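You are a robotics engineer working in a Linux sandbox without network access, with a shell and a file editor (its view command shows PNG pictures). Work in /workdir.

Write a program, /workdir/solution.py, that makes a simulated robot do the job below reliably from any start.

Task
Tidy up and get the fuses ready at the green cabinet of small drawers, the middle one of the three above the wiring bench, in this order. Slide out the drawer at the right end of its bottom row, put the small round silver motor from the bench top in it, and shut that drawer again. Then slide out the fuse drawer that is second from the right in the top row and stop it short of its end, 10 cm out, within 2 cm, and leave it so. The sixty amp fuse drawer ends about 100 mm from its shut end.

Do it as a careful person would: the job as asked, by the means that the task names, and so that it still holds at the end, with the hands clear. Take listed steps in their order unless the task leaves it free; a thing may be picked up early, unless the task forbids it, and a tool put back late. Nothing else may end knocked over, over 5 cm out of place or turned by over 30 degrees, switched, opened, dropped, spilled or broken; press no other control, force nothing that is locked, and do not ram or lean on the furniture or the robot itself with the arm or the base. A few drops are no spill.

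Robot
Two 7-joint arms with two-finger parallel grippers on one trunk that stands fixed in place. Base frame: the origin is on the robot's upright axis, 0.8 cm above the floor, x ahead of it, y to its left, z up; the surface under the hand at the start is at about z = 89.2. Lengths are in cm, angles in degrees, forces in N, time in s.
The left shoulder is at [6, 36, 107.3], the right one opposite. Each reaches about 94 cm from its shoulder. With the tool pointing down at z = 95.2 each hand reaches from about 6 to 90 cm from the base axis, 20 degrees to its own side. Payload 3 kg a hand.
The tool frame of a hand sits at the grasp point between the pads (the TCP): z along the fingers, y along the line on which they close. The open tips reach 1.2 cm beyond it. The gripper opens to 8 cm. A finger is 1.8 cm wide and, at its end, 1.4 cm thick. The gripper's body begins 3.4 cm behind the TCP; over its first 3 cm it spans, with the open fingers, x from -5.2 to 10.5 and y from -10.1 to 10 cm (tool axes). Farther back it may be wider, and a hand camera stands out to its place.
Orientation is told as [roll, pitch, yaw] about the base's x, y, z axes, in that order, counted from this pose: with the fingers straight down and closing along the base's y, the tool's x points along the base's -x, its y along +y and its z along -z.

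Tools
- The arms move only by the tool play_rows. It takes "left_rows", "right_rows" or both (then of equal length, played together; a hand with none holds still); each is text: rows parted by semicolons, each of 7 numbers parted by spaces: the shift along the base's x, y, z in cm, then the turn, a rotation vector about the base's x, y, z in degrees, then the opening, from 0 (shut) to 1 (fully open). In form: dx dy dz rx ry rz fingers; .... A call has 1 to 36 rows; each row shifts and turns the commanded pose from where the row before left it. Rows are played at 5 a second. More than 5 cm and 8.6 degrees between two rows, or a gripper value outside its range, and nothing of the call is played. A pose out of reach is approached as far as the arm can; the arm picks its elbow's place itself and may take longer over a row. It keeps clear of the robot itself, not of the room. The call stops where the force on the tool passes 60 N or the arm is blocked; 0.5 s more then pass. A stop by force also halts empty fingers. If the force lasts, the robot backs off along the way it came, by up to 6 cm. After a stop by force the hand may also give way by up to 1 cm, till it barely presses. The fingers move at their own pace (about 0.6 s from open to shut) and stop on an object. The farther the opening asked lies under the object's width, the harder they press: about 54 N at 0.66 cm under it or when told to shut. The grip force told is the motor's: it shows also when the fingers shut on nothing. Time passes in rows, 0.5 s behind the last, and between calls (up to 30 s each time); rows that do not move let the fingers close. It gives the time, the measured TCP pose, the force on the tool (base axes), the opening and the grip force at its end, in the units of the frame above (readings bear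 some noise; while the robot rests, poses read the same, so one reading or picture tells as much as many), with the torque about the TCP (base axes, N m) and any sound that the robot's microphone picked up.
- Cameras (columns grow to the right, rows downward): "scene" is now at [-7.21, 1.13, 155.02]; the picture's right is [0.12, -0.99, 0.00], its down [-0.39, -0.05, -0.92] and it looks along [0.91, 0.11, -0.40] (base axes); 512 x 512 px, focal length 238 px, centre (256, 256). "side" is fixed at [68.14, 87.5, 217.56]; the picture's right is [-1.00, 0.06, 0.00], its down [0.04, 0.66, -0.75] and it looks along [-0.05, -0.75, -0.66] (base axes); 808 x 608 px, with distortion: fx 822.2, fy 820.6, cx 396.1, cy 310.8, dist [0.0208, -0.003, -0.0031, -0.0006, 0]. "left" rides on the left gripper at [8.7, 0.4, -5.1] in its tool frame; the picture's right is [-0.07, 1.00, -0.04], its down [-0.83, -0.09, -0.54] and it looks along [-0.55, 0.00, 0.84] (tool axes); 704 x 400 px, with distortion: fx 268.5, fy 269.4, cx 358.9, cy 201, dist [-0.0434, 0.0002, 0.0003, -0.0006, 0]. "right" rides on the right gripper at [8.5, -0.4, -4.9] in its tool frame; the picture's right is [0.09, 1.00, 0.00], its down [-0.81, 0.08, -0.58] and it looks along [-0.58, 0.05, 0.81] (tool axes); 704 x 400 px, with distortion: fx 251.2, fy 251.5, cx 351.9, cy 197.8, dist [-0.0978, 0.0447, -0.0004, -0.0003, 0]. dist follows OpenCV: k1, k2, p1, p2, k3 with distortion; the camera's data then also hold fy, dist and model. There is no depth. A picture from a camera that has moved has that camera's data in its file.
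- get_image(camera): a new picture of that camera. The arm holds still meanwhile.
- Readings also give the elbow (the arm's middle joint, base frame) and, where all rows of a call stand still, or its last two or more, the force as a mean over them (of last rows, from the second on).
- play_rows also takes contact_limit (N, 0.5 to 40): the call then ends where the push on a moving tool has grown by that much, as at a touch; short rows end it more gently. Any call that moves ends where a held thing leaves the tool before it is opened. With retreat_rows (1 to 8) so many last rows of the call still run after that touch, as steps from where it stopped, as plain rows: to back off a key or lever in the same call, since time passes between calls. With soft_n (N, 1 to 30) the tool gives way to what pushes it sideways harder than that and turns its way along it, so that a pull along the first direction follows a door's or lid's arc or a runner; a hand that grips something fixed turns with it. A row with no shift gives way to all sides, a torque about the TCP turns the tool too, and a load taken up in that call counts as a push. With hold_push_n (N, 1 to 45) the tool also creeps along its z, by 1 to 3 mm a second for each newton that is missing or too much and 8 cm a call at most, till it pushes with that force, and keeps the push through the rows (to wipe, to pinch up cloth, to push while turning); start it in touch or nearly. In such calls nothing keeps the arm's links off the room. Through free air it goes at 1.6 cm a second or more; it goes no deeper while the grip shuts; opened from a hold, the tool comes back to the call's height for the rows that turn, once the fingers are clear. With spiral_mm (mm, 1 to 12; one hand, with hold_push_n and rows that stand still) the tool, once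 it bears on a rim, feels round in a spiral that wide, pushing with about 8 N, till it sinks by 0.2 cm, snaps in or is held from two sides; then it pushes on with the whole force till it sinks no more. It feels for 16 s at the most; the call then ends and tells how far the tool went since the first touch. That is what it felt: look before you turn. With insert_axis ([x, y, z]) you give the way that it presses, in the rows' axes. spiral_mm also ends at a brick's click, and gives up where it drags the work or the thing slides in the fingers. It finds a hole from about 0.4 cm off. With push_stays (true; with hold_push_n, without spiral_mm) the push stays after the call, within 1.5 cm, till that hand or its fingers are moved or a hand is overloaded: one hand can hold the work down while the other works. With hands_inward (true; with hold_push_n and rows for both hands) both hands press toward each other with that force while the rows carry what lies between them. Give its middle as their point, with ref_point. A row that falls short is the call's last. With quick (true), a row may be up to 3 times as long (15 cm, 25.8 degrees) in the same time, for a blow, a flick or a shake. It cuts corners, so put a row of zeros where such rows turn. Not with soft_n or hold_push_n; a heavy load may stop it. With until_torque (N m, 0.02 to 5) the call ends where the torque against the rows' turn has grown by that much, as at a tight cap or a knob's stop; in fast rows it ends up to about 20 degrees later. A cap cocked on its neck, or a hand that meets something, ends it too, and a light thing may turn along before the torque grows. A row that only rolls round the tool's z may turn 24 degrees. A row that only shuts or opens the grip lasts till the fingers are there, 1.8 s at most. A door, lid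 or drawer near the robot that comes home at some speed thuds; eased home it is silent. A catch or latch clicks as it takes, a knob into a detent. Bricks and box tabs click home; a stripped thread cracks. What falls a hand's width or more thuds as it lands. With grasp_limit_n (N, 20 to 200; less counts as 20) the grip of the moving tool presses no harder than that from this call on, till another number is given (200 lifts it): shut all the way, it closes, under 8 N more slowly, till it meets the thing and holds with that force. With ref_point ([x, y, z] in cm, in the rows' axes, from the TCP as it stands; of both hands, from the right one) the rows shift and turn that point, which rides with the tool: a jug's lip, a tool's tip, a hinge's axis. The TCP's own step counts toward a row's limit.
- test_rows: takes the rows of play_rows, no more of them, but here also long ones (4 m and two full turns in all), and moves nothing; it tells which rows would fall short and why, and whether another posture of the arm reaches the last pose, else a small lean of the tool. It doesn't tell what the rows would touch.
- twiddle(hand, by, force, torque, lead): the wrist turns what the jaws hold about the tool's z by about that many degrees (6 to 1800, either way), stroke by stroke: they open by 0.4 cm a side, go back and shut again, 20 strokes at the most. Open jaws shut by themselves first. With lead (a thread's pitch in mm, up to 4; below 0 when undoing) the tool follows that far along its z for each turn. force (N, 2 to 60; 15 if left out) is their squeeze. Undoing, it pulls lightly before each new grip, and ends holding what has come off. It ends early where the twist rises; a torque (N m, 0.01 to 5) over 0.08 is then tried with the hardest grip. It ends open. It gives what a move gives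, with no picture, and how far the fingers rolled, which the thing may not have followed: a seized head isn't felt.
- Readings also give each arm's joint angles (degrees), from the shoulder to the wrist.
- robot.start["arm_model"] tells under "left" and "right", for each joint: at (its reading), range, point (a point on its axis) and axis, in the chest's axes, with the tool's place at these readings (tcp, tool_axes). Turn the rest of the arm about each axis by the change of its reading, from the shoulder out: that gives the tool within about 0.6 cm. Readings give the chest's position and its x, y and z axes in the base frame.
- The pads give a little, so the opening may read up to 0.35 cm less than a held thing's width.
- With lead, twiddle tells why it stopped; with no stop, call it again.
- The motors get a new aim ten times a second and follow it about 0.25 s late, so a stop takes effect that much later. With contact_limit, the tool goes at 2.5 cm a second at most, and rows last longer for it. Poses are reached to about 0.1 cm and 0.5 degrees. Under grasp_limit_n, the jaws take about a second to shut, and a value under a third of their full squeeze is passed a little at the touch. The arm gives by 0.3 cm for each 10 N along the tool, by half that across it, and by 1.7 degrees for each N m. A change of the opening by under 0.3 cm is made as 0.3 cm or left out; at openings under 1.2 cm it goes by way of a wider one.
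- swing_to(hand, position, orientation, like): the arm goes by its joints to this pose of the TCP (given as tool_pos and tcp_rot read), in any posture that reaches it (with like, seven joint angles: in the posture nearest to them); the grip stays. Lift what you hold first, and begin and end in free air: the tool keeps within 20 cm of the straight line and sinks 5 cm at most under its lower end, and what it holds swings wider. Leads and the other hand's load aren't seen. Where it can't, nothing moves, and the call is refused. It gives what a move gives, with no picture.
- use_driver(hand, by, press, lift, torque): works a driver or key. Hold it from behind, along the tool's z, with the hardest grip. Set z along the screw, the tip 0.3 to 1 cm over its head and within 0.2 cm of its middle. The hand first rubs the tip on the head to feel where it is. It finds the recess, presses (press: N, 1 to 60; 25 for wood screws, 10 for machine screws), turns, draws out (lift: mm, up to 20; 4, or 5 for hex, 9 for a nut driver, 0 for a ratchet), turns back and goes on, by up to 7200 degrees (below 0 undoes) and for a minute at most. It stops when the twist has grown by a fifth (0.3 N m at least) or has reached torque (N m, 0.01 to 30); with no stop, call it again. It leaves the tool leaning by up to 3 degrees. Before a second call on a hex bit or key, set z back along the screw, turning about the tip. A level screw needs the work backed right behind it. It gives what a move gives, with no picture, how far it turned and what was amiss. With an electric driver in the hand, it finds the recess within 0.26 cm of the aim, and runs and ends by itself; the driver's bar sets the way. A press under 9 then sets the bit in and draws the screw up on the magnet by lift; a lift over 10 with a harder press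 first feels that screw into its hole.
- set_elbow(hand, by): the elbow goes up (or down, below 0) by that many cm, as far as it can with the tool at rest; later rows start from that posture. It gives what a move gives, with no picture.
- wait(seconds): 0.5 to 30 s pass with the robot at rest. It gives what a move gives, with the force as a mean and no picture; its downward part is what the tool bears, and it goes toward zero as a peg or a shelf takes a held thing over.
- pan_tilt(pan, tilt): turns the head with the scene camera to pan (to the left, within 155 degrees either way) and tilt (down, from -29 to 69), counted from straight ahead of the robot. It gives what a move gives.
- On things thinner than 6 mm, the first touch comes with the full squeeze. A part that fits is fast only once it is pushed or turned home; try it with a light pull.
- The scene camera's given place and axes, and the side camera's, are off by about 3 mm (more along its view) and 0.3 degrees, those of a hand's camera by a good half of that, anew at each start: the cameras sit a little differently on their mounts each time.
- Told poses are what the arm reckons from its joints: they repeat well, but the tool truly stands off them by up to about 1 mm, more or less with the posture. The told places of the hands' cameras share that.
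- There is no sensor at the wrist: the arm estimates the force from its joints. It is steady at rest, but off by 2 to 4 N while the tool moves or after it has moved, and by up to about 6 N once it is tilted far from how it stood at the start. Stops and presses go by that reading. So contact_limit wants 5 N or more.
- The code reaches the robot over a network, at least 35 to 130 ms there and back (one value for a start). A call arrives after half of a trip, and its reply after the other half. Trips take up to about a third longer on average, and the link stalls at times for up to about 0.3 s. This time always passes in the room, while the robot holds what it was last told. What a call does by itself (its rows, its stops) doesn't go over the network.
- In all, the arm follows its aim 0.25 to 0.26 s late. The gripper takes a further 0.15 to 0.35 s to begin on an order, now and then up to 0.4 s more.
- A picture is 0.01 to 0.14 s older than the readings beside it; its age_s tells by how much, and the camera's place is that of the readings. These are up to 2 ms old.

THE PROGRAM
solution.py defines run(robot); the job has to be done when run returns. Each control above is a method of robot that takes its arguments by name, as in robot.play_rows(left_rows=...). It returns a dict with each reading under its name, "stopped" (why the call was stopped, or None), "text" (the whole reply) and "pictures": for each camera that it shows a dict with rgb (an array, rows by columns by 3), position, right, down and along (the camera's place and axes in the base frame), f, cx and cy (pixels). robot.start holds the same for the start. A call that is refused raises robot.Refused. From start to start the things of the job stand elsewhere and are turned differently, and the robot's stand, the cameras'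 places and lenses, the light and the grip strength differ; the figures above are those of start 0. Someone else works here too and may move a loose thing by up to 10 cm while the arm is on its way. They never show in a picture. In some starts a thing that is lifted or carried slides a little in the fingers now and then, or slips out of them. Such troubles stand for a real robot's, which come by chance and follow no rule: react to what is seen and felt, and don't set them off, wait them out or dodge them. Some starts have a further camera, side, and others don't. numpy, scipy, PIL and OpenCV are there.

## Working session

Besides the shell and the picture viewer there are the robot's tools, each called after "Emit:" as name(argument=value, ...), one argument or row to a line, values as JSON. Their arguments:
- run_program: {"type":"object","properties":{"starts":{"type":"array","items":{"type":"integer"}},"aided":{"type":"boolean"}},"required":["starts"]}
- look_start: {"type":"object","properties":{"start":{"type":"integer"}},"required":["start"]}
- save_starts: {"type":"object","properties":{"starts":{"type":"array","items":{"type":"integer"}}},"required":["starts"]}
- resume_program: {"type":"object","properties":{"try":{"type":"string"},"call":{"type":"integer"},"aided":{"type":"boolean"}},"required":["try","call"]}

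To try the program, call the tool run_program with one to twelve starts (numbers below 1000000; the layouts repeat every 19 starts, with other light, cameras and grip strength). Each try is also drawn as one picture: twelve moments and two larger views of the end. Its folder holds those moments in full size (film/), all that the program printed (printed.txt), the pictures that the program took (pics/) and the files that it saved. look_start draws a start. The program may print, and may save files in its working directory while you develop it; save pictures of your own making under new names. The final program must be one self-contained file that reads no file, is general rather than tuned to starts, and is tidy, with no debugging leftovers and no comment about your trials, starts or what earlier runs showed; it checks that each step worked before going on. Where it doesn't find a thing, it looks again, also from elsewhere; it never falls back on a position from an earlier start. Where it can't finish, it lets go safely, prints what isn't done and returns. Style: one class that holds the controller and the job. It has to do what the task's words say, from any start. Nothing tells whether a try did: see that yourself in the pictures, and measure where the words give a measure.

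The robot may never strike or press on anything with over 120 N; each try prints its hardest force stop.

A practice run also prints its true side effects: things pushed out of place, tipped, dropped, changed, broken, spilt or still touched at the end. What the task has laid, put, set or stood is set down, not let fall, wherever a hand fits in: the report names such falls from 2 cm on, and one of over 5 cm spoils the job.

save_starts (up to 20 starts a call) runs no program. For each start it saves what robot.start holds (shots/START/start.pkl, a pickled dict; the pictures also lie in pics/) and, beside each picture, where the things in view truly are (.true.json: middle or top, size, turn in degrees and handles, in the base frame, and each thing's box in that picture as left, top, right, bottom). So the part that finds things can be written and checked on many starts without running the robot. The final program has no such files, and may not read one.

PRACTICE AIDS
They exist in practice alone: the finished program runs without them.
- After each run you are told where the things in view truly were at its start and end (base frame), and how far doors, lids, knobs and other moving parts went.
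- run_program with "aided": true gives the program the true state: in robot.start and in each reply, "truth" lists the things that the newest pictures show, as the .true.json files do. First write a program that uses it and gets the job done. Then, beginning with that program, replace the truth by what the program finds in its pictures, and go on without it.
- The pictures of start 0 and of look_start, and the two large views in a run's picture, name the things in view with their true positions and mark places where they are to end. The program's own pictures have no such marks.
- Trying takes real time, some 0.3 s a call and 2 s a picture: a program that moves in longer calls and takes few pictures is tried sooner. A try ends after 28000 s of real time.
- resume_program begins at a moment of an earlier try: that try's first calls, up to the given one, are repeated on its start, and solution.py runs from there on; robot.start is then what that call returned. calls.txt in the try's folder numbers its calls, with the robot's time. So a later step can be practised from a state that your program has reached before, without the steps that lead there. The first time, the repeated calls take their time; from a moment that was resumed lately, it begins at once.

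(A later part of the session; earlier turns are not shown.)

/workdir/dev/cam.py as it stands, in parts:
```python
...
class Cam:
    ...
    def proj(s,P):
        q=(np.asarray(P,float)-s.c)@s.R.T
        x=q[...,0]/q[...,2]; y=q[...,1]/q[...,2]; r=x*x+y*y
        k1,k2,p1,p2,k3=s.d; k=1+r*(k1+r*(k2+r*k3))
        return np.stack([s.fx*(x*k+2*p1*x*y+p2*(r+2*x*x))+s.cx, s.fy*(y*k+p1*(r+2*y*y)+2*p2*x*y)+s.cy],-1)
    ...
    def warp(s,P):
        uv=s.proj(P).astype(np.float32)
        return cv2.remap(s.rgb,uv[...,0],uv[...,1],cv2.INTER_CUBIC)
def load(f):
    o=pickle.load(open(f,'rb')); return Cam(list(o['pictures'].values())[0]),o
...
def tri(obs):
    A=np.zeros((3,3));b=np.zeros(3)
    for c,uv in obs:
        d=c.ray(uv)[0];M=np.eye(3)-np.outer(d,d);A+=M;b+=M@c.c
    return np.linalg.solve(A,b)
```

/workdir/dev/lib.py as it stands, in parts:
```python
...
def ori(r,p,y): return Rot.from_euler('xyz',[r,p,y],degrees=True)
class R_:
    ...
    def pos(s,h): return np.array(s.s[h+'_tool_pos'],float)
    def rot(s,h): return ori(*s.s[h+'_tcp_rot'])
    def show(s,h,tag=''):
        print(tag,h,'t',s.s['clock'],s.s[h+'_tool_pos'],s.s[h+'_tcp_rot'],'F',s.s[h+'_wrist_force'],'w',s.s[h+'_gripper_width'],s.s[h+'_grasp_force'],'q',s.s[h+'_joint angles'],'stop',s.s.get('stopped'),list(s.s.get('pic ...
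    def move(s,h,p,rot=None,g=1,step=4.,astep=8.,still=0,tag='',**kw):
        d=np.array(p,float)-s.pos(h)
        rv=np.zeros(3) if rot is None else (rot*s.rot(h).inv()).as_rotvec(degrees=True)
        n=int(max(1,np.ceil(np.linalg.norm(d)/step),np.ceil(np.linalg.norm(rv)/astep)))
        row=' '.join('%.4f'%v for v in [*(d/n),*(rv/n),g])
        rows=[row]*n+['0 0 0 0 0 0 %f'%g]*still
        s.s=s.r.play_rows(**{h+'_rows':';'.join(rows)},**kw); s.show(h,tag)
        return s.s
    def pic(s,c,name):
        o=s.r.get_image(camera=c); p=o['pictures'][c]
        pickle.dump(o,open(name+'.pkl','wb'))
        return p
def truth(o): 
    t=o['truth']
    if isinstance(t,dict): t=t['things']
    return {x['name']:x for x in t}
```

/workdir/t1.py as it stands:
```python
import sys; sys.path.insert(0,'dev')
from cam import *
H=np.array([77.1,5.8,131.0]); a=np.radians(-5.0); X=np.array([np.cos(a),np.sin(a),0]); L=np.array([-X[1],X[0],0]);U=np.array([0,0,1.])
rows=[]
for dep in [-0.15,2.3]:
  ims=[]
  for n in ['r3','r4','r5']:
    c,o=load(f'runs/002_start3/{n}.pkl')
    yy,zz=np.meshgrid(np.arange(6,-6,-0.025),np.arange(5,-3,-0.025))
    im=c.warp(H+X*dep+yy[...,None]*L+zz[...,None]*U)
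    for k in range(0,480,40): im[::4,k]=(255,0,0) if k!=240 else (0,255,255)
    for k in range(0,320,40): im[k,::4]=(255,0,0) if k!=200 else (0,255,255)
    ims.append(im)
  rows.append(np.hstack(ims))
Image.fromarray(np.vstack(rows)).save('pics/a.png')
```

View /workdir/pics/a.png

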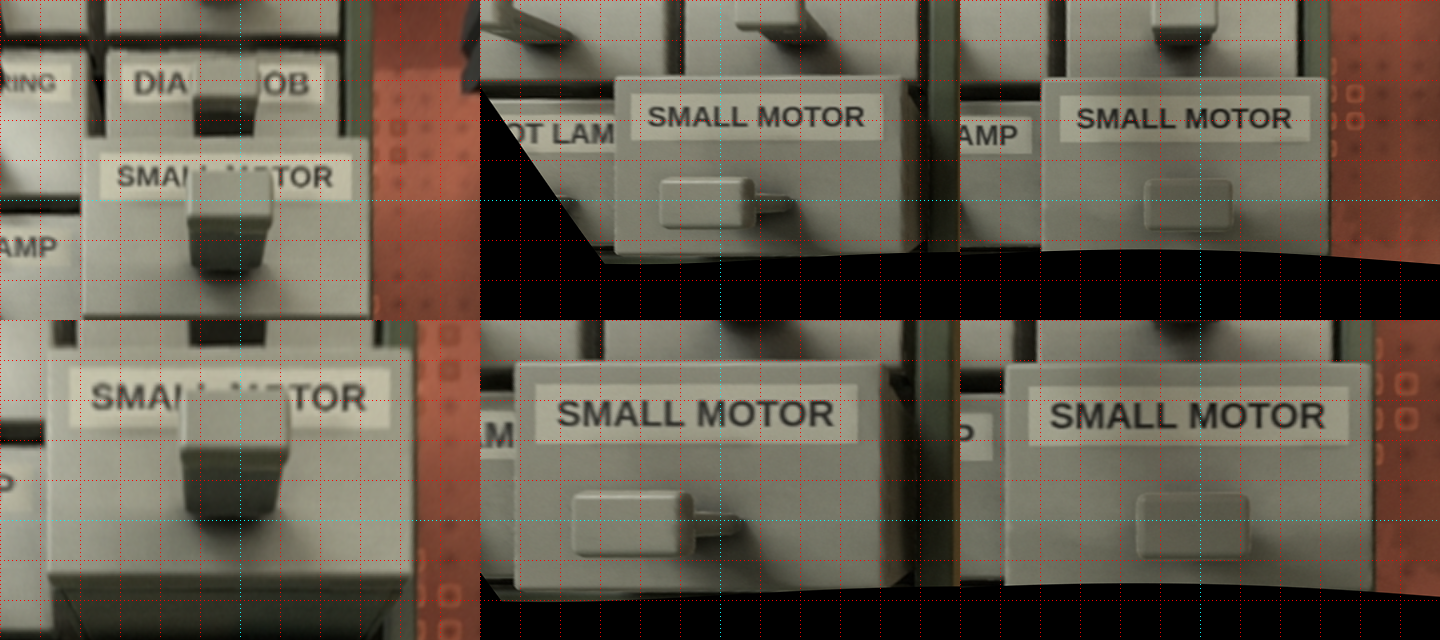

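```bash
cd /workdir; cat >> t1.py <<'E'
def P(dep,px,py): return H+X*dep+(6-px*0.025)*L+(5-py*0.025)*U
C={n:load(f'runs/002_start3/{n}.pkl')[0] for n in ['r3','r4','r5']}
def T(dep,pts):
    p=tri([(C[n],C[n].proj(P(dep,*q))) for n,q in zip(C,pts) if q]); return np.round(np.array([X,L,U])@(p-H),2)
print('front TL',T(2.3,[(45,347-320),(515-480,362-320),(1006-960,365-320)]))
print('front TR',T(2.3,[(413,349-320),(882-480,361-320),(1371-960,364-320)]))
print('front BL',T(2.3,[(48,574-320),(515-480,588-320),None]))
print('label TL',T(2.3,[(69,367-320),(535-480,384-320),(1028-960,386-320)]))
print('label BR',T(2.3,[(390,429-320),(858-480,443-320),(1349-960,445-320)]))
print('plate TL',T(-.15,[(186,170),(660-480,179),(1144-960,180)]))
print('plate BL',T(-.15,[(187,215),(660-480,227),(1145-960,229)]))
print('plate BR',T(-.15,[(272,216),(745-480,228),(1232-960,229)]))
E
python3 t1.py
cat > dev/kin.py <<'E'
import numpy as np,pickle
from scipy.spatial.transform import Rotation as Rot
from scipy.optimize import least_squares
AM=pickle.load(open('/workdir/shots/0/start.pkl','rb'))['arm_model']
DOWN=np.diag([-1.,1.,-1.])
def fk(h,q):
    m=AM[h];R=np.eye(3);t=np.zeros(3);pts=[]
    for i in range(7):
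        p=np.array(m['point'][i]);a=np.array(m['axis'][i]);pts.append(R@p+t)
        Ri=Rot.from_rotvec(a/np.linalg.norm(a)*np.radians(q[i]-m['at'][i])).as_matrix()
        t=t+R@(p-Ri@p);R=R@Ri
    o=np.array([0,0,107.3])
    return R@np.array(m['tcp'])+t+o,R@np.array(m['tool_axes']).T,np.array(pts)+o
def ik(h,p,R,q0,w=0.002):
    rg=np.array(AM[h]['range'])
    def f(q):
        a,b,_=fk(h,q)
        return np.r_[a-p,Rot.from_matrix(b@R.T).as_rotvec()*30,(q-q0)*w]
    s=least_squares(f,np.clip(q0,rg[:,0]+1,rg[:,1]-1),bounds=(rg[:,0],rg[:,1]))
    return s.x,np.linalg.norm(s.fun[:6])
E
cat > t2.py <<'E'
import sys,json,glob; sys.path.insert(0,'dev')
from kin import *
for s in range(19):
    T={}
    for f in glob.glob(f'shots/{s}/pics/*.true.json'):
        for t in json.load(open(f))['things']: T[t['name']]=t
    out=[]
    for n in ['small motor drawer','sixty amp fuse drawer']:
        a=T[n];ax=np.array(a['axis']);H=np.array(a['handles'][0])-ax*a['now'];yaw=np.degrees(np.arctan2(-ax[1],-ax[0]))
        for h,sy in (('L',36),('R',-36)):
            r=[]
            for pitch in (-75,-90,-100):
                z=Rot.from_euler('xyz',[0,pitch,yaw],degrees=True).apply([0,0,-1])
                d=H-[6,sy,107.3];al=d@z;pe=np.linalg.norm(d-al*z)
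                r.append(round(float(np.hypot(al-20.7,pe-8.8)),1))
            out.append(f'{h}{r}')
    print(s,*out)
E
python3 t2.py
```

```text
front TL [1.84 4.68 3.76]
front TR [ 1.89 -4.13  3.8 ]
front BL [ 1.83  4.64 -1.63]
label TL [1.75 4.11 3.22]
label BR [ 1.84 -3.56  1.83]
plate TL [-0.35  1.35  0.51]
plate BL [-0.42  1.31 -0.67]
plate BR [-0.42 -0.76 -0.68]
0 L[67.5, 66.5, 66.4] R[62.3, 61.3, 61.2] L[71.5, 69.6, 69.2] R[74.9, 72.8, 72.1]
1 L[59.5, 58.1, 57.7] R[61.8, 60.8, 60.6] L[64.3, 61.8, 61.1] R[74.7, 72.6, 71.9]
2 L[64.9, 63.9, 63.7] R[60.6, 59.3, 59.1] L[69.6, 67.6, 67.1] R[74.1, 71.8, 71.0]
3 L[61.5, 60.7, 60.8] R[67.7, 66.4, 66.0] L[67.8, 66.0, 65.7] R[81.7, 79.4, 78.5]
4 L[67.1, 66.0, 65.7] R[63.8, 62.9, 62.9] L[71.1, 69.1, 68.5] R[76.2, 74.2, 73.5]
5 L[66.9, 65.7, 65.4] R[60.1, 59.2, 59.1] L[70.5, 68.5, 67.8] R[72.6, 70.5, 69.9]
6 L[58.4, 57.4, 57.3] R[61.7, 60.4, 60.0] L[64.0, 61.9, 61.5] R[75.6, 73.3, 72.4]
7 L[71.2, 70.2, 70.1] R[61.2, 60.1, 60.0] L[75.0, 73.2, 72.8] R[74.0, 71.9, 71.2]
8 L[65.8, 64.5, 64.2] R[63.8, 63.1, 63.2] L[69.2, 67.0, 66.3] R[75.2, 73.3, 72.9]
9 L[61.9, 61.2, 61.3] R[68.2, 66.9, 66.5] L[68.2, 66.4, 66.2] R[82.1, 79.9, 79.0]
10 L[66.5, 65.4, 65.3] R[61.7, 60.6, 60.4] L[70.9, 69.0, 68.5] R[74.9, 72.7, 71.9]
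11 L[66.2, 65.0, 64.8] R[64.3, 63.3, 63.2] L[70.6, 68.5, 68.0] R[76.8, 74.8, 74.1]
12 L[58.2, 56.8, 56.5] R[59.8, 58.6, 58.3] L[63.3, 60.9, 60.2] R[73.4, 71.1, 70.3]
13 L[66.6, 65.7, 65.6] R[64.0, 62.7, 62.5] L[71.4, 69.6, 69.3] R[77.3, 75.1, 74.3]
14 L[68.8, 67.7, 67.4] R[61.1, 60.2, 60.1] L[72.4, 70.5, 69.9] R[73.6, 71.5, 70.8]
15 L[67.3, 66.4, 66.3] R[61.2, 60.1, 59.9] L[71.6, 69.8, 69.4] R[74.3, 72.2, 71.4]
16 L[64.0, 62.9, 62.7] R[66.7, 65.9, 65.8] L[68.3, 66.3, 65.8] R[78.7, 76.8, 76.3]
17 L[64.0, 62.8, 62.6] R[57.2, 56.0, 55.8] L[68.2, 66.1, 65.5] R[70.8, 68.5, 67.7]
18 L[69.8, 68.8, 68.6] R[58.1, 57.1, 57.0] L[73.4, 71.5, 71.1] R[71.1, 68.9, 68.2]
```

```bash
cd /workdir; sed -i "s/'q',s.s\[h+'_joint angles'\],'stop',s.s.get('stopped'),list(s.s.get('pictures',{}))/'q',[int(x) for x in s.s[h+'_joint angles']],'e',int(s.s[h+'_elbow'][2]),s.s.get('stopped') or ''/" dev/lib.py
cat > dev/e2.py <<'E'
def run(robot):
    r=R_(robot)
    T=truth(robot.start)
    a=T['small motor drawer']; ax=np.array(a['axis']);ax/=np.linalg.norm(ax); H=np.array(a['handles'][0])
    yaw=np.degrees(np.arctan2(-ax[1],-ax[0])); X=-ax; L=np.cross([0,0,1],X); U=np.array([0,0,1.])
    O=H+X*a['now']; P=lambda x,y,z:O+X*x+L*y+U*z
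    h='left' if O[1]>0 else 'right'; o='right' if h=='left' else 'left'; sg=1 if h=='left' else -1
    r.move('left',[45,42,118],ori(0,0,0)); r.move('right',[45,-42,118],ori(0,0,0))
    robot.pan_tilt(pan=5,tilt=12); r.pic('scene','sc')
    r.move(h,P(-22,8+sg*8,8),ori(0,-60,yaw)); r.pic(h,'c0')
    r.move(h,P(-22,8-sg*8,8),ori(0,-60,yaw)); r.pic(h,'c1')
    d=a['now']
    r.move(h,P(-d-5,0,0),ori(0,-85,yaw),g=.6); r.pic(h,'h0')
    r.move(h,P(-d,0,0),ori(0,-85,yaw),g=.6,contact_limit=10,still=2); r.pic(h,'h1')
    r.s=robot.play_rows(**{h+'_rows':'0 0 0 0 0 0 0;0 0 0 0 0 0 0;0 0 0 0 0 0 0'}); r.show(h,'closed'); r.pic(h,'h2')
    r.move(h,P(-8,0,0),g=0,step=1,soft_n=5,tag='pull',still=2)
    r.move(h,P(-14.5,0,0),g=0,step=.4,contact_limit=12,tag='pull'); print(r.s['text'][:200],truth(r.s)['small motor drawer']['now'])
    r.s=robot.play_rows(**{h+'_rows':'0 0 0 0 0 0 .6;0 0 0 0 0 0 .6'}); r.show(h,'open')
    r.move(h,P(-19,0,0),g=.6)
    r.move(h,P(-19,0,12),ori(0,-45,yaw),g=1); r.pic(h,'d0')
    r.move(h,P(-10,0,14),ori(0,-40,yaw),g=1); r.pic(h,'d1'); r.pic('side','s0')
    r.move(h,P(-11,sg*8,10),ori(0,-30,yaw),g=1); r.pic(h,'d2')
    r.move(h,P(-12,sg*5,8),ori(0,-25,yaw-sg*50),g=1); r.pic(h,'d3')
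    r.move(h,P(-25,sg*8,8),ori(0,0,0),g=1)
    p=r.pos(h)
    r.move(o,p+[0,-sg*30,12],ori(0,-55,sg*90),g=1); r.pic(o,'o0'); pickle.dump(r.s,open('st.pkl','wb'))
    r.move(o,p+[-10,-sg*28,6],ori(0,-55,sg*90),g=1); r.pic(o,'o1')
    r.move(o,P(-14,-sg*17,6),ori(0,-45,sg*70),g=1); r.pic(o,'o2')
    r.move(o,[45,-sg*42,125],ori(0,0,0))
    r.move(h,P(-25,4+sg*10,-16),ori(0,0,yaw)); r.pic(h,'b0')
    r.move(h,P(-25,4-sg*10,-16),ori(0,0,yaw)); r.pic(h,'b1')
    r.move(h,P(-25,4,-16),ori(0,15,yaw)); r.pic(h,'b2')
    r.pic('side','s1')
E
cat dev/lib.py dev/e2.py > solution.py
```

```text
(no output)
```

Emit:
run_program(
  starts=[1],
  aided=true,
)

```text
start 1: the program ran to its end; ended at 49 s after 42 calls; force stops 0; side effects: none; picture: runs/003_start1/film.png
truly, at the start (base frame, cm): small motor drawer middle [81.1, 4.2, 130.6], slid to 2.64 (shut 0.0, open 13.3); small motor middle [57.5, 6.8, 91.7], turned -91.0 degrees; sixty amp fuse drawer middle [82.8, 13.9, 149.2], slid to 0.0 (shut 0.0, open 13.3); copper lug drawer middle [80.0, 42.3, 130.6], slid to 0.0 (shut 0.0, open 13.3); heat sink drawer middle [80.9, 32.9, 130.6], slid to 0.0 (shut 0.0, open 13.3); terminal strip drawer middle [80.0, 42.3, 136.8], slid to 0.0 (shut 0.0, open 13.3); cable gland drawer middle [80.9, 32.9, 136.8], slid to 0.0 (shut 0.0, open 13.3); red wire nut drawer middle [80.0, 42.3, 143.0], slid to 0.0 (shut 0.0, open 13.3); blue wire nut drawer middle [80.9, 32.9, 143.0], slid to 0.0 (shut 0.0, open 13.3); toggle switch drawer middle [81.9, 23.4, 130.6], slid to 0.0 (shut 0.0, open 13.3); grommet drawer middle [81.9, 23.4, 136.8], slid to 0.0 (shut 0.0, open 13.3); twenty amp fuse drawer middle [80.0, 42.3, 149.2], slid to 0.0 (shut 0.0, open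 13.3); thirty amp fuse drawer middle [80.9, 32.9, 149.2], slid to 0.0 (shut 0.0, open 13.3); grey wire nut drawer middle [81.9, 23.4, 143.0], slid to 0.0 (shut 0.0, open 13.3); tap washer drawer middle [87.8, -35.8, 130.6], slid to 0.0 (shut 0.0, open 13.3); iron end cap drawer middle [86.8, -26.3, 130.6], slid to 0.0 (shut 0.0, open 13.3)
truly, at the end (base frame, cm): small motor drawer middle [70.6, 3.1, 130.6], slid to 13.26 (shut 0.0, open 13.3); small motor middle [57.5, 6.8, 91.7], turned -91.0 degrees; small motor drawer compartment top [71.8, 3.2, 129.0], turned -84.0 degrees; sixty amp fuse drawer middle [82.8, 13.9, 149.2], slid to 0.0 (shut 0.0, open 13.3); coil winder crank middle [40.6, -11.9, 102.1], turned to 0.0 degrees (shut 0.0, open 360.0); coil winder reset button middle [37.4, -12.2, 105.9], slid to -0.0 (shut 0.0, open 0.4); test fan rotor middle [32.6, 14.5, 98.2], turned to 0.0 degrees (shut 0.0, open 360.0); magnet wire spool middle [55.8, -10.4, 93.8], turned -84.0 degrees; small motor middle [72.2, 3.7, 130.5], turned 22.0 degrees; test fan middle [35.7, 14.8, 95.0], turned -84.0 degrees; water jug middle [32.5, -47.1, 97.7], turned -144.0 degrees; bench power supply output switch middle [61.4, 26.1, 94.5], turned to -0.0 degrees (shut 0.0, open 50.0); small motor middle [77.1, 3.9, 130.5], turned -106.0 degrees; carburetor jet middle [47.5, -35.3, 92.2], turned -84.0 degrees; supply connector lead middle [49.5, 29.5, 90.6]; bench power supply voltage dial middle [60.6, 33.3, 95.7], turned to 0.0 degrees (shut 0.0, open 180.0)
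truly, parts that move: small motor drawer slides from 0 (shut) to 133 (open) mm: 26.4 at the start, 26.3 to 132.6 on the way, 132.6 at the end; sixty amp fuse drawer slides from 0 (shut) to 133 (open) mm: 0 at the start, 0 to 0 on the way, 0 at the end; copper lug drawer slides from 0 (shut) to 133 (open) mm: 0 at the start, 0 to 0 on the way, 0 at the end; heat sink drawer slides from 0 (shut) to 133 (open) mm: 0 at the start, 0 to 0 on the way, 0 at the end; terminal strip drawer slides from 0 (shut) to 133 (open) mm: 0 at the start, 0 to 0 on the way, 0 at the end; cable gland drawer slides from 0 (shut) to 133 (open) mm: 0 at the start, 0 to 0 on the way, 0 at the end; red wire nut drawer slides from 0 (shut) to 133 (open) mm: 0 at the start, 0 to 0 on the way, 0 at the end; blue wire nut drawer slides from 0 (shut) to 133 (open) mm: 0 at the start, 0 to 0 on the way, 0 at the end
15.5 [72.72, 3.35, 130.33] [1.8, -85.1, 3.9] F [-3.2, 0.0, -2.4] w 2.18 35.3 q [-84, -49, 86, 102, -29, 0, 78] e 128 
pull left t 17.8 [67.44, 2.81, 130.32] [-1.2, -85.6, 6.8] F [-0.7, 2.5, -1.1] w 2.18 35.2 q [-72, -51, 78, 111, -29, -1, 79] e 128 
pull left t 21.7 [62.16, 2.27, 130.36] [-1.3, -85.7, 6.8] F [2.9, 1.0, 1.0] w 2.18 34.4 q [-61, -54, 71, 120, -28, 0, 79] e 127 stopped in row 16 (left hand): the force on the tool changed by as much as was asked; the commanded pose now lies on the row's line, as far along as the tool got
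clock: 21.7
left_tool_pos: [62.16, 2.27, 130.36]
left_tcp_rot: [-1.3, -85.7, 6.8]
left_wrist_force: [2.9, 1.0, 1.0]
left_moment: [0.31, -0.63, 0.03]
left_gripper_width: 2.18
left_grasp_force: 34.4
lef 13.26
open left t 23.1 [62.05, 2.18, 130.43] [-1.1, -85.7, 6.2] F [-2.2, -0.3, -0.6] w 4.78 0.0 q [-61, -53, 71, 120, -28, -1, 79] e 128 
 left t 24.1 [56.46, 1.74, 130.48] [-1.6, -85.8, 6.6] F [0.0, -1.1, -1.9] w 4.78 0.1 q [-50, -56, 66, 127, -28, 1, 78] e 127 
 left t 26.0 [56.42, 1.64, 142.41] [0.4, -44.9, 5.5] F [0.1, -1.0, 1.4] w 8.0 0.0 q [-33, -11, 66, 86, -19, 64, 44] e 138 
 left t 27.6 [65.45, 2.64, 144.25] [-0.2, -40.1, 5.9] F [0.5, -0.2, -0.8] w 8.0 0.1 q [-3, 25, 65, 53, -56, 87, 48] e 134 
 left t 29.0 [63.46, 10.25, 140.49] [-0.1, -29.8, 5.9] F [0.3, -1.3, 1.2] w 8.0 0.1 q [-35, 14, 78, 71, -35, 83, 43] e 137 
 left t 31.1 [62.89, 7.36, 138.4] [0.2, -25.2, -44.7] F [-2.2, -0.1, 0.0] w 8.0 0.1 q [-40, 28, 92, 71, -28, 81, -2] e 135 
 left t 33.2 [49.67, 9.03, 138.49] [0.0, 0.2, 0.6] F [-0.6, -1.3, -2.2] w 8.0 0.0 q [-43, 13, 90, 68, -13, 110, 41] e 138 
 right t 36.5 [49.72, -21.01, 150.4] [-0.1, -54.8, 90.0] F [0.7, 2.8, -1.8] w 8.0 0.1 q [36, -14, -31, 82, 47, 98, -72] e 139 
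 right t 38.0 [39.59, -19.0, 144.49] [-0.2, -55.2, 90.0] F [-0.4, 0.8, -0.5] w 8.0 0.1 q [31, -37, -18, 112, 41, 85, -70] e 137 
 right t 40.0 [63.18, -14.78, 136.37] [0.5, -44.7, 69.8] F [0.1, 0.9, -2.3] w 8.0 0.1 q [29, -3, -18, 91, 39, 70, -65] e 139 
 right t 43.1 [44.91, -41.93, 125.03] [0.0, -0.4, 0.0] F [-0.7, 1.3, -2.6] w 8.0 0.0 q [6, -30, -11, 121, -5, 87, -2] e 138 
 left t 45.1 [49.06, 15.02, 114.38] [0.1, 0.1, 5.5] F [-0.2, -1.7, -0.8] w 8.0 0.0 q [-80, 34, 119, 121, -30, 78, 55] e 135 
 left t 47.0 [51.07, -4.97, 114.4] [-0.1, 0.0, 6.0] F [-0.7, -1.6, -0.7] w 8.0 0.0 q [-19, 22, 73, 95, -22, 78, 62] e 135 
 left t 48.5 [50.06, 5.09, 114.46] [-0.3, 14.7, 5.4] F [1.2, -1.0, -0.8] w 8.0 0.0 q [-44, 19, 85, 102, -8, 86, 49] e 136
```

```bash
cd /workdir; cat > mp.py <<'E'
import sys,pickle
from PIL import Image
run=sys.argv[1]; cols=int(sys.argv[2]); sc=float(sys.argv[3])
ims=[]
for n in sys.argv[4:]:
    o=pickle.load(open(f'{run}/{n}.pkl','rb')); c,p=list(o['pictures'].items())[0]
    i=Image.fromarray(p['rgb'])
    if c in('left','right'): i=i.rotate(180)
    else: i=i.resize((int(i.width*400/i.height),400))
    ims.append(i.resize((int(i.width*sc),int(i.height*sc)),Image.LANCZOS))
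w=max(i.width for i in ims);h=max(i.height for i in ims)
W=Image.new('RGB',(w*cols,h*((len(ims)+cols-1)//cols)))
for k,i in enumerate(ims): W.paste(i,((k%cols)*w,(k//cols)*h))
W.save('pics/a.png')
E
python3 mp.py runs/003_start1 2 1 h1 h2 d1 d2 d3 o2 o0 o1 b0 b2; head -7 runs/003_start1/printed.txt
```

```text
 left t 1.6 [44.95, 41.96, 117.92] [-0.1, -0.1, 0.0] F [0.1, -1.0, -0.2] w 8.0 0.0 q [-2, -30, -4, 132, -2, 77, -6] e 138 
 right t 3.4 [44.93, -41.97, 118.04] [0.0, 0.0, 0.0] F [0.6, 0.1, -0.1] w 8.0 0.2 q [0, -30, -6, 132, -3, 77, -5] e 138 
 left t 7.1 [51.86, 17.3, 138.42] [-0.3, -60.0, 6.2] F [-1.0, -0.6, -1.0] w 8.0 0.1 q [-11, -40, 28, 129, -10, 31, 32] e 136 
 left t 8.8 [53.53, 1.38, 138.45] [0.0, -59.9, 5.8] F [0.2, 1.4, -0.2] w 8.0 0.1 q [-25, -30, 54, 109, -17, 40, 50] e 137 
 left t 10.5 [67.69, 2.83, 130.41] [1.4, -85.1, 4.0] F [-2.1, -2.0, -1.4] w 4.8 0.0 q [-73, -50, 78, 111, -30, -1, 79] e 128 
 left t 13.6 [72.71, 3.3, 130.33] [2.5, -85.1, 2.9] F [-3.3, -1.7, -2.2] w 4.8 0.0 q [-84, -49, 86, 102, -29, 0, 78] e 128 
closed left t 15.5 [72.72, 3.35, 130.33] [1.8, -85.1, 3.9] F [-3.2, 0.0, -2.4] w 2.18 35.3 q [-84, -49, 86, 102, -29, 0, 78] e 128 
```

View /workdir/pics/a.png

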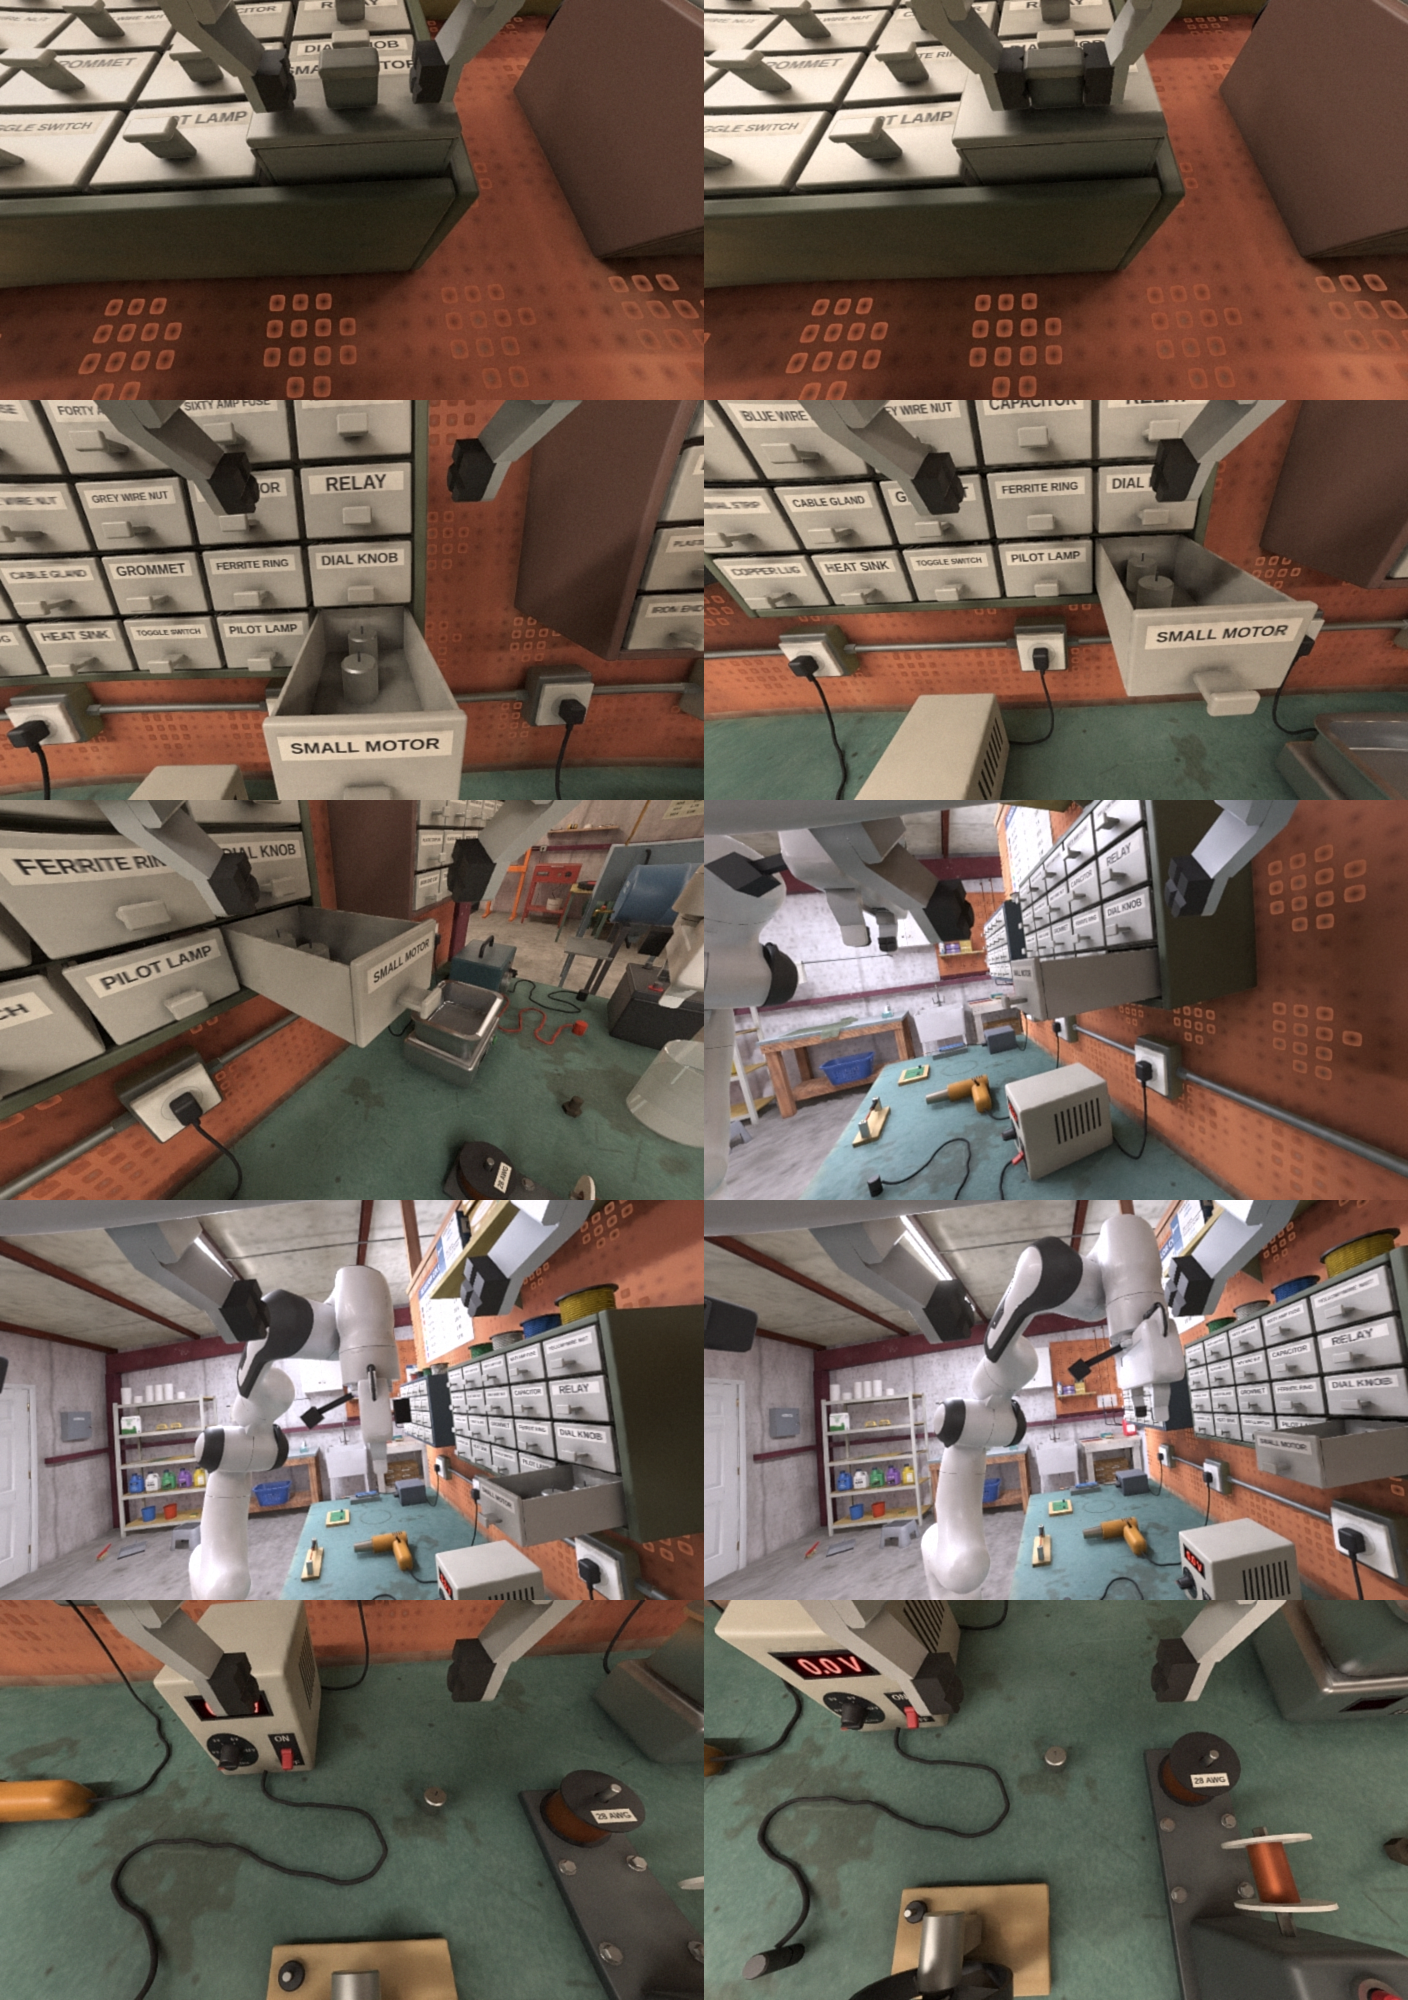

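```bash
cd /workdir; cat > t3.py <<'E'
import sys; sys.path.insert(0,'dev')
from cam import *
def grid(im,n,x0,y0):
    for k in range(0,im.shape[1],n): im[::5,k]=(255,0,0) if k!=x0 else (0,255,255)
    for k in range(0,im.shape[0],n): im[k,::5]=(255,0,0) if k!=y0 else (0,255,255)
    return im
R='runs/003_start1/'
c,o=load(R+'o0.pkl'); p=np.array(pickle.load(open(R+'st.pkl','rb'))['left_tool_pos'])
xx,zz=np.meshgrid(np.arange(-15,10,.05),np.arange(33,-2,-.05))
a=grid(c.warp(p+xx[...,None]*[1,0,0]+zz[...,None]*[0,0,1]),20,300,660)
c,o=load(R+'o2.pkl'); T={t['name']:t for t in o['truth']}; H=np.array(T['small motor drawer']['handles'][0]);print(H,[ (t['centre'],t['size']) for t in o['truth'] if t['name']=='small motor'])
an=np.radians(5.8); X=np.array([np.cos(an),np.sin(an),0]); L=np.array([-X[1],X[0],0]);U=np.array([0,0,1.])
xx,zz=np.meshgrid(np.arange(-2,18,.025),np.arange(6,-2.75,-.025))
b=grid(c.warp(H-4.2*L+xx[...,None]*X+zz[...,None]*U),40,80,240)
c,o=load(R+'d1.pkl')
yy,zz=np.meshgrid(np.arange(10,-10,-.025),np.arange(6,-2.75,-.025))
d=grid(c.warp(np.array([72.2,3.7,129.0])+yy[...,None]*L+zz[...,None]*U),40,400,240)
Image.fromarray(np.hstack([a,np.vstack([b,d])[:700]])).save('pics/a.png')
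E
python3 t3.py
```

```text
[ 62.1   2.3 130.4] [([57.5, 6.8, 91.7], [2.8, 2.7, 3.0]), ([72.2, 3.7, 130.5], [2.8, 2.7, 3.0]), ([77.1, 3.9, 130.5], [2.8, 2.7, 3.0])]
```

View /workdir/pics/a.png

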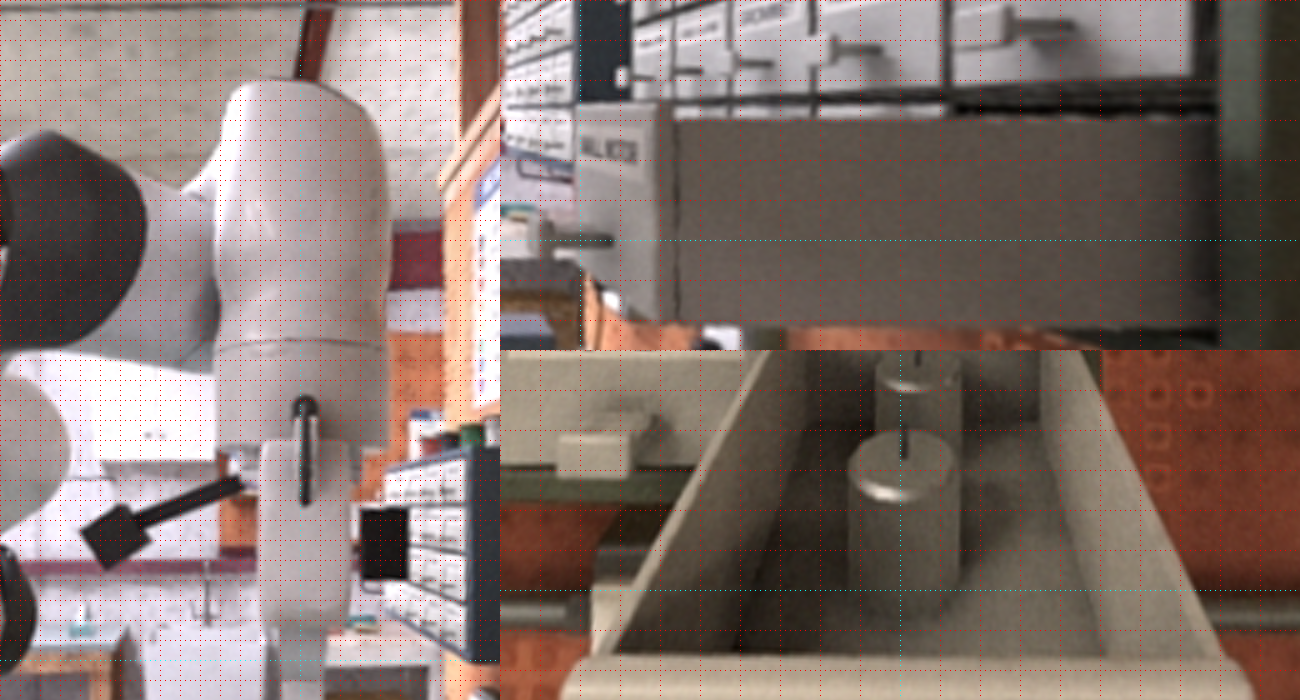

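```bash
cd /workdir
cat > dev/e3.py <<'E'
def O3(a): return Rot.from_euler('ZYZ',[a[0],-a[1],-a[2]],degrees=True)
class J(R_):
    def __init__(s,robot):
        super().__init__(robot); s.a={'left':np.zeros(3),'right':np.zeros(3)}; s.g={'left':1,'right':1}; s.emin=999
    def go(s,h,p=None,a=None,g=None,step=4.,still=0,tag='',**kw):
        p0=s.pos(h); p=p0 if p is None else np.array(p,float); a0=s.a[h]; a=a0 if a is None else np.array(a,float)
        if g is not None: s.g[h]=g
        n=int(max(1,np.ceil(np.linalg.norm(p-p0)/step),np.ceil(np.hypot(abs(a-a0)[1],abs(a-a0)[0]+abs(a-a0)[2])/7)))
        prev=s.rot(h); rows=[]
        for i in range(1,n+1):
            R=O3(a0+(a-a0)*i/n); rows.append(' '.join('%.4f'%v for v in [*((p-p0)/n),*(R*prev.inv()).as_rotvec(degrees=True),s.g[h]])); prev=R
        rows+=['0 0 0 0 0 0 %f'%s.g[h]]*still
        for k in range(0,len(rows),36):
            s.s=s.r.play_rows(**{h+'_rows':';'.join(rows[k:k+36])},**kw)
            if s.s['stopped']: break
        s.a[h]=a; s.emin=min(s.emin,s.s[h+'_elbow'][2])
        err=np.linalg.norm(s.pos(h)-p)
        s.log.write(f"{tag} {h} t{s.s['clock']} {np.round(s.loc(s.pos(h)),2)} {a} err {err:.2f} F {s.s[h+'_wrist_force']} w {s.s[h+'_gripper_width']} {s.s[h+'_grasp_force']} q {[int(x) for x in s.s[h+'_joint angles']]} e {s.s[h+'_elbow'][2]:.0f} {(s.s['stopped'] or '')[:90]}\n"); s.log.flush()
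def wd(h,p,a):
    z=O3(a).apply([0,0,-1]); d=p-[6,36 if h=='left' else -36,107.3]; al=d@z
    return np.hypot(al-20.7,np.linalg.norm(d-al*z)-8.8)
def run(robot):
    r=J(robot); r.log=open('log.txt','w')
    T=truth(robot.start)
    a=T['small motor drawer']; ax=np.array(a['axis']);ax/=np.linalg.norm(ax); H=np.array(a['handles'][0])
    yaw=np.degrees(np.arctan2(-ax[1],-ax[0])); X=-ax; L=np.cross([0,0,1],X); U=np.array([0,0,1.])
    O=H+X*a['now']; P=lambda x,y,z:O+X*x+L*y+U*z; r.loc=lambda p:np.array([X,L,U])@(np.array(p)-O)
    pickle.dump((O,yaw,a['now']),open('frame.pkl','wb'))
    h='left' if O[1]>0 else 'right'; sg=1 if h=='left' else -1; S=180*sg
    r.go('left',[45,42,118]); r.go('right',[45,-42,118])
    robot.pan_tilt(pan=5,tilt=12); r.pic('scene','sc')
    r.go(h,[48,sg*25,135],[yaw,45,0]); r.go(h,P(-22,8+sg*8,12),[yaw,90,S]); r.pic(h,'c0')
    r.go(h,P(-22,8-sg*8,12)); r.pic(h,'c1')
    d=a['now']
    r.go(h,P(-d-6,0,0),g=.6); r.pic(h,'h0')
    r.go(h,P(-d,0,0),contact_limit=10); r.pic(h,'h1')
    r.go(h,g=0,still=1,tag='closed')
    r.go(h,P(-12,0,0),step=1,soft_n=5,tag='pull')
    r.go(h,P(-13.6,0,0),step=.3,contact_limit=12,tag='pull')
    r.go(h,g=.6); r.go(h,P(-19,0,0))
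    r.go(h,P(-19,0,8),[yaw,65,S],g=1)
    r.go(h,P(-12,3,8)); r.pic(h,'d0')
    r.go(h,P(-12,-3,8)); r.pic(h,'d1')
    ms=[np.round(r.loc(t['centre'])+[10.7,0,0],1).tolist() for t in r.s['truth'] if t['name']=='small motor' and t['centre'][2]>120]
    r.go(h,P(-25,sg*5,6),[yaw,45,S]); r.go(h,P(-26,sg*5,2),[yaw,20,0])
    r.go(h,P(-26,4+sg*10,-16),[yaw,-10,0]); r.pic(h,'b0')
    r.go(h,P(-26,4-sg*10,-16)); r.pic(h,'b1')
    def motor():
        o=robot.get_image(camera='scene'); t=[t for t in o['truth'] if t['name']=='small motor' and t['centre'][2]<120][0]
        return r.loc(t['centre']),t
    m,t=motor()
    r.go(h,P(-22,m[1],-26),[yaw,10,0]); r.pic(h,'b2')
    r.go(h,P(m[0]-1,m[1],-32),[yaw,15,0],contact_limit=10); r.pic(h,'b3')
    m2,t=motor(); moved=np.round(m2-m,1); m=m2
    if np.linalg.norm(moved)>.3: r.go(h,P(m[0]-1,m[1],-32),contact_limit=10); r.pic(h,'b4')
    r.go(h,P(m[0],m[1],m[2]+t['size'][2]/2-.4),contact_limit=10); r.pic(h,'b5')
    r.go(h,g=0,still=1,tag='grip'); w=r.s[h+'_gripper_width']
    r.go(h,P(m[0]-1,m[1],-32),step=1.5); r.pic(h,'g0')
    r.go(h,P(-23,2,-24),step=2); r.go(h,P(-22,0,8),[yaw,30,0],step=3)
    x=-10.7+3.0
    t1=next(t for t in range(25,60) if wd(h,P(x,0,7.8),[yaw,t,0])<70.8); t2=next(t for t in range(25,60) if wd(h,P(x,0,2),[yaw,t,0])<70.8)
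    r.go(h,P(x,0,7.8),[yaw,t1,0],step=2); r.pic(h,'g1')
    r.go(h,P(x,0,2.5),[yaw,t2,0],step=.5,contact_limit=8,tag='down')
    r.go(h,P(x,0,0),step=.25,contact_limit=7,tag='down'); r.pic(h,'g2'); r.pic('side','sd')
    gap=[round(t['foot_top_z'][0]-O[2]+1.4,2) for t in r.s['truth'] if t['name']=='small motor']
    zz=r.loc(r.pos(h))[2]
    r.go(h,g=(w+.6)/8,still=1); r.go(h,P(x,0,7.8),[yaw,t1,0],step=1); r.pic(h,'g3')
    r.go(h,P(-23,0,8),[yaw,45,0]); r.go(h,P(-21,0,8),[yaw,65,S],g=1)
    r.go(h,P(-12,3,8)); r.pic(h,'d2')
    r.go(h,P(-12,-3,8)); r.pic(h,'d3')
    r.go(h,P(-18,0,8)); r.go(h,P(-18,0,0),[yaw,90,S],g=0); r.pic(h,'p0')
    r.go(h,P(-1,0,0),step=.5,contact_limit=15,tag='push'); r.go(h,P(-8,0,0),g=1); r.pic(h,'p1')
    F=P(0,9.52,18.6); h2=min(['left','right'],key=lambda k:wd(k,F,[yaw,100,0]))
    r.go(h,P(-22,sg*8,10))
    if h2!=h:
        r.go(h,[48,sg*25,135],[0,45,0]); r.go(h,[45,sg*42,118],[0,0,0]); h=h2; sg=-sg; S=-S
        r.go(h,[48,sg*25,135],[yaw,45,0])
    r.go(h,P(-22,8+sg*8,14),[yaw,100,S]); r.pic(h,'f0')
    r.go(h,P(-22,8-sg*8,14)); r.pic(h,'f1')
    r.go(h,P(-6,9.52,18.6),g=.6); r.pic(h,'f2')
    r.go(h,F,contact_limit=10,tag='in'); r.pic(h,'f3'); r.go(h,g=0,still=1)
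    r.go(h,r.pos(h)-10*X,step=1,soft_n=5,tag='pull'); r.go(h,g=.6); r.go(h,P(-16,9.52,18.6)); 
    r.go(h,P(-22,9.52+5,18.6),g=1); r.pic(h,'f4'); r.go(h,P(-22,9.52-5,18.6)); r.pic(h,'f5')
    r.log.write(f'SUM in {ms} moved {moved} tilt {t1} {t2} z {zz:.2f} gap {gap} emin {r.emin}\n')
E
cat dev/lib.py dev/e3.py > solution.py
```

```text
(no output)
```

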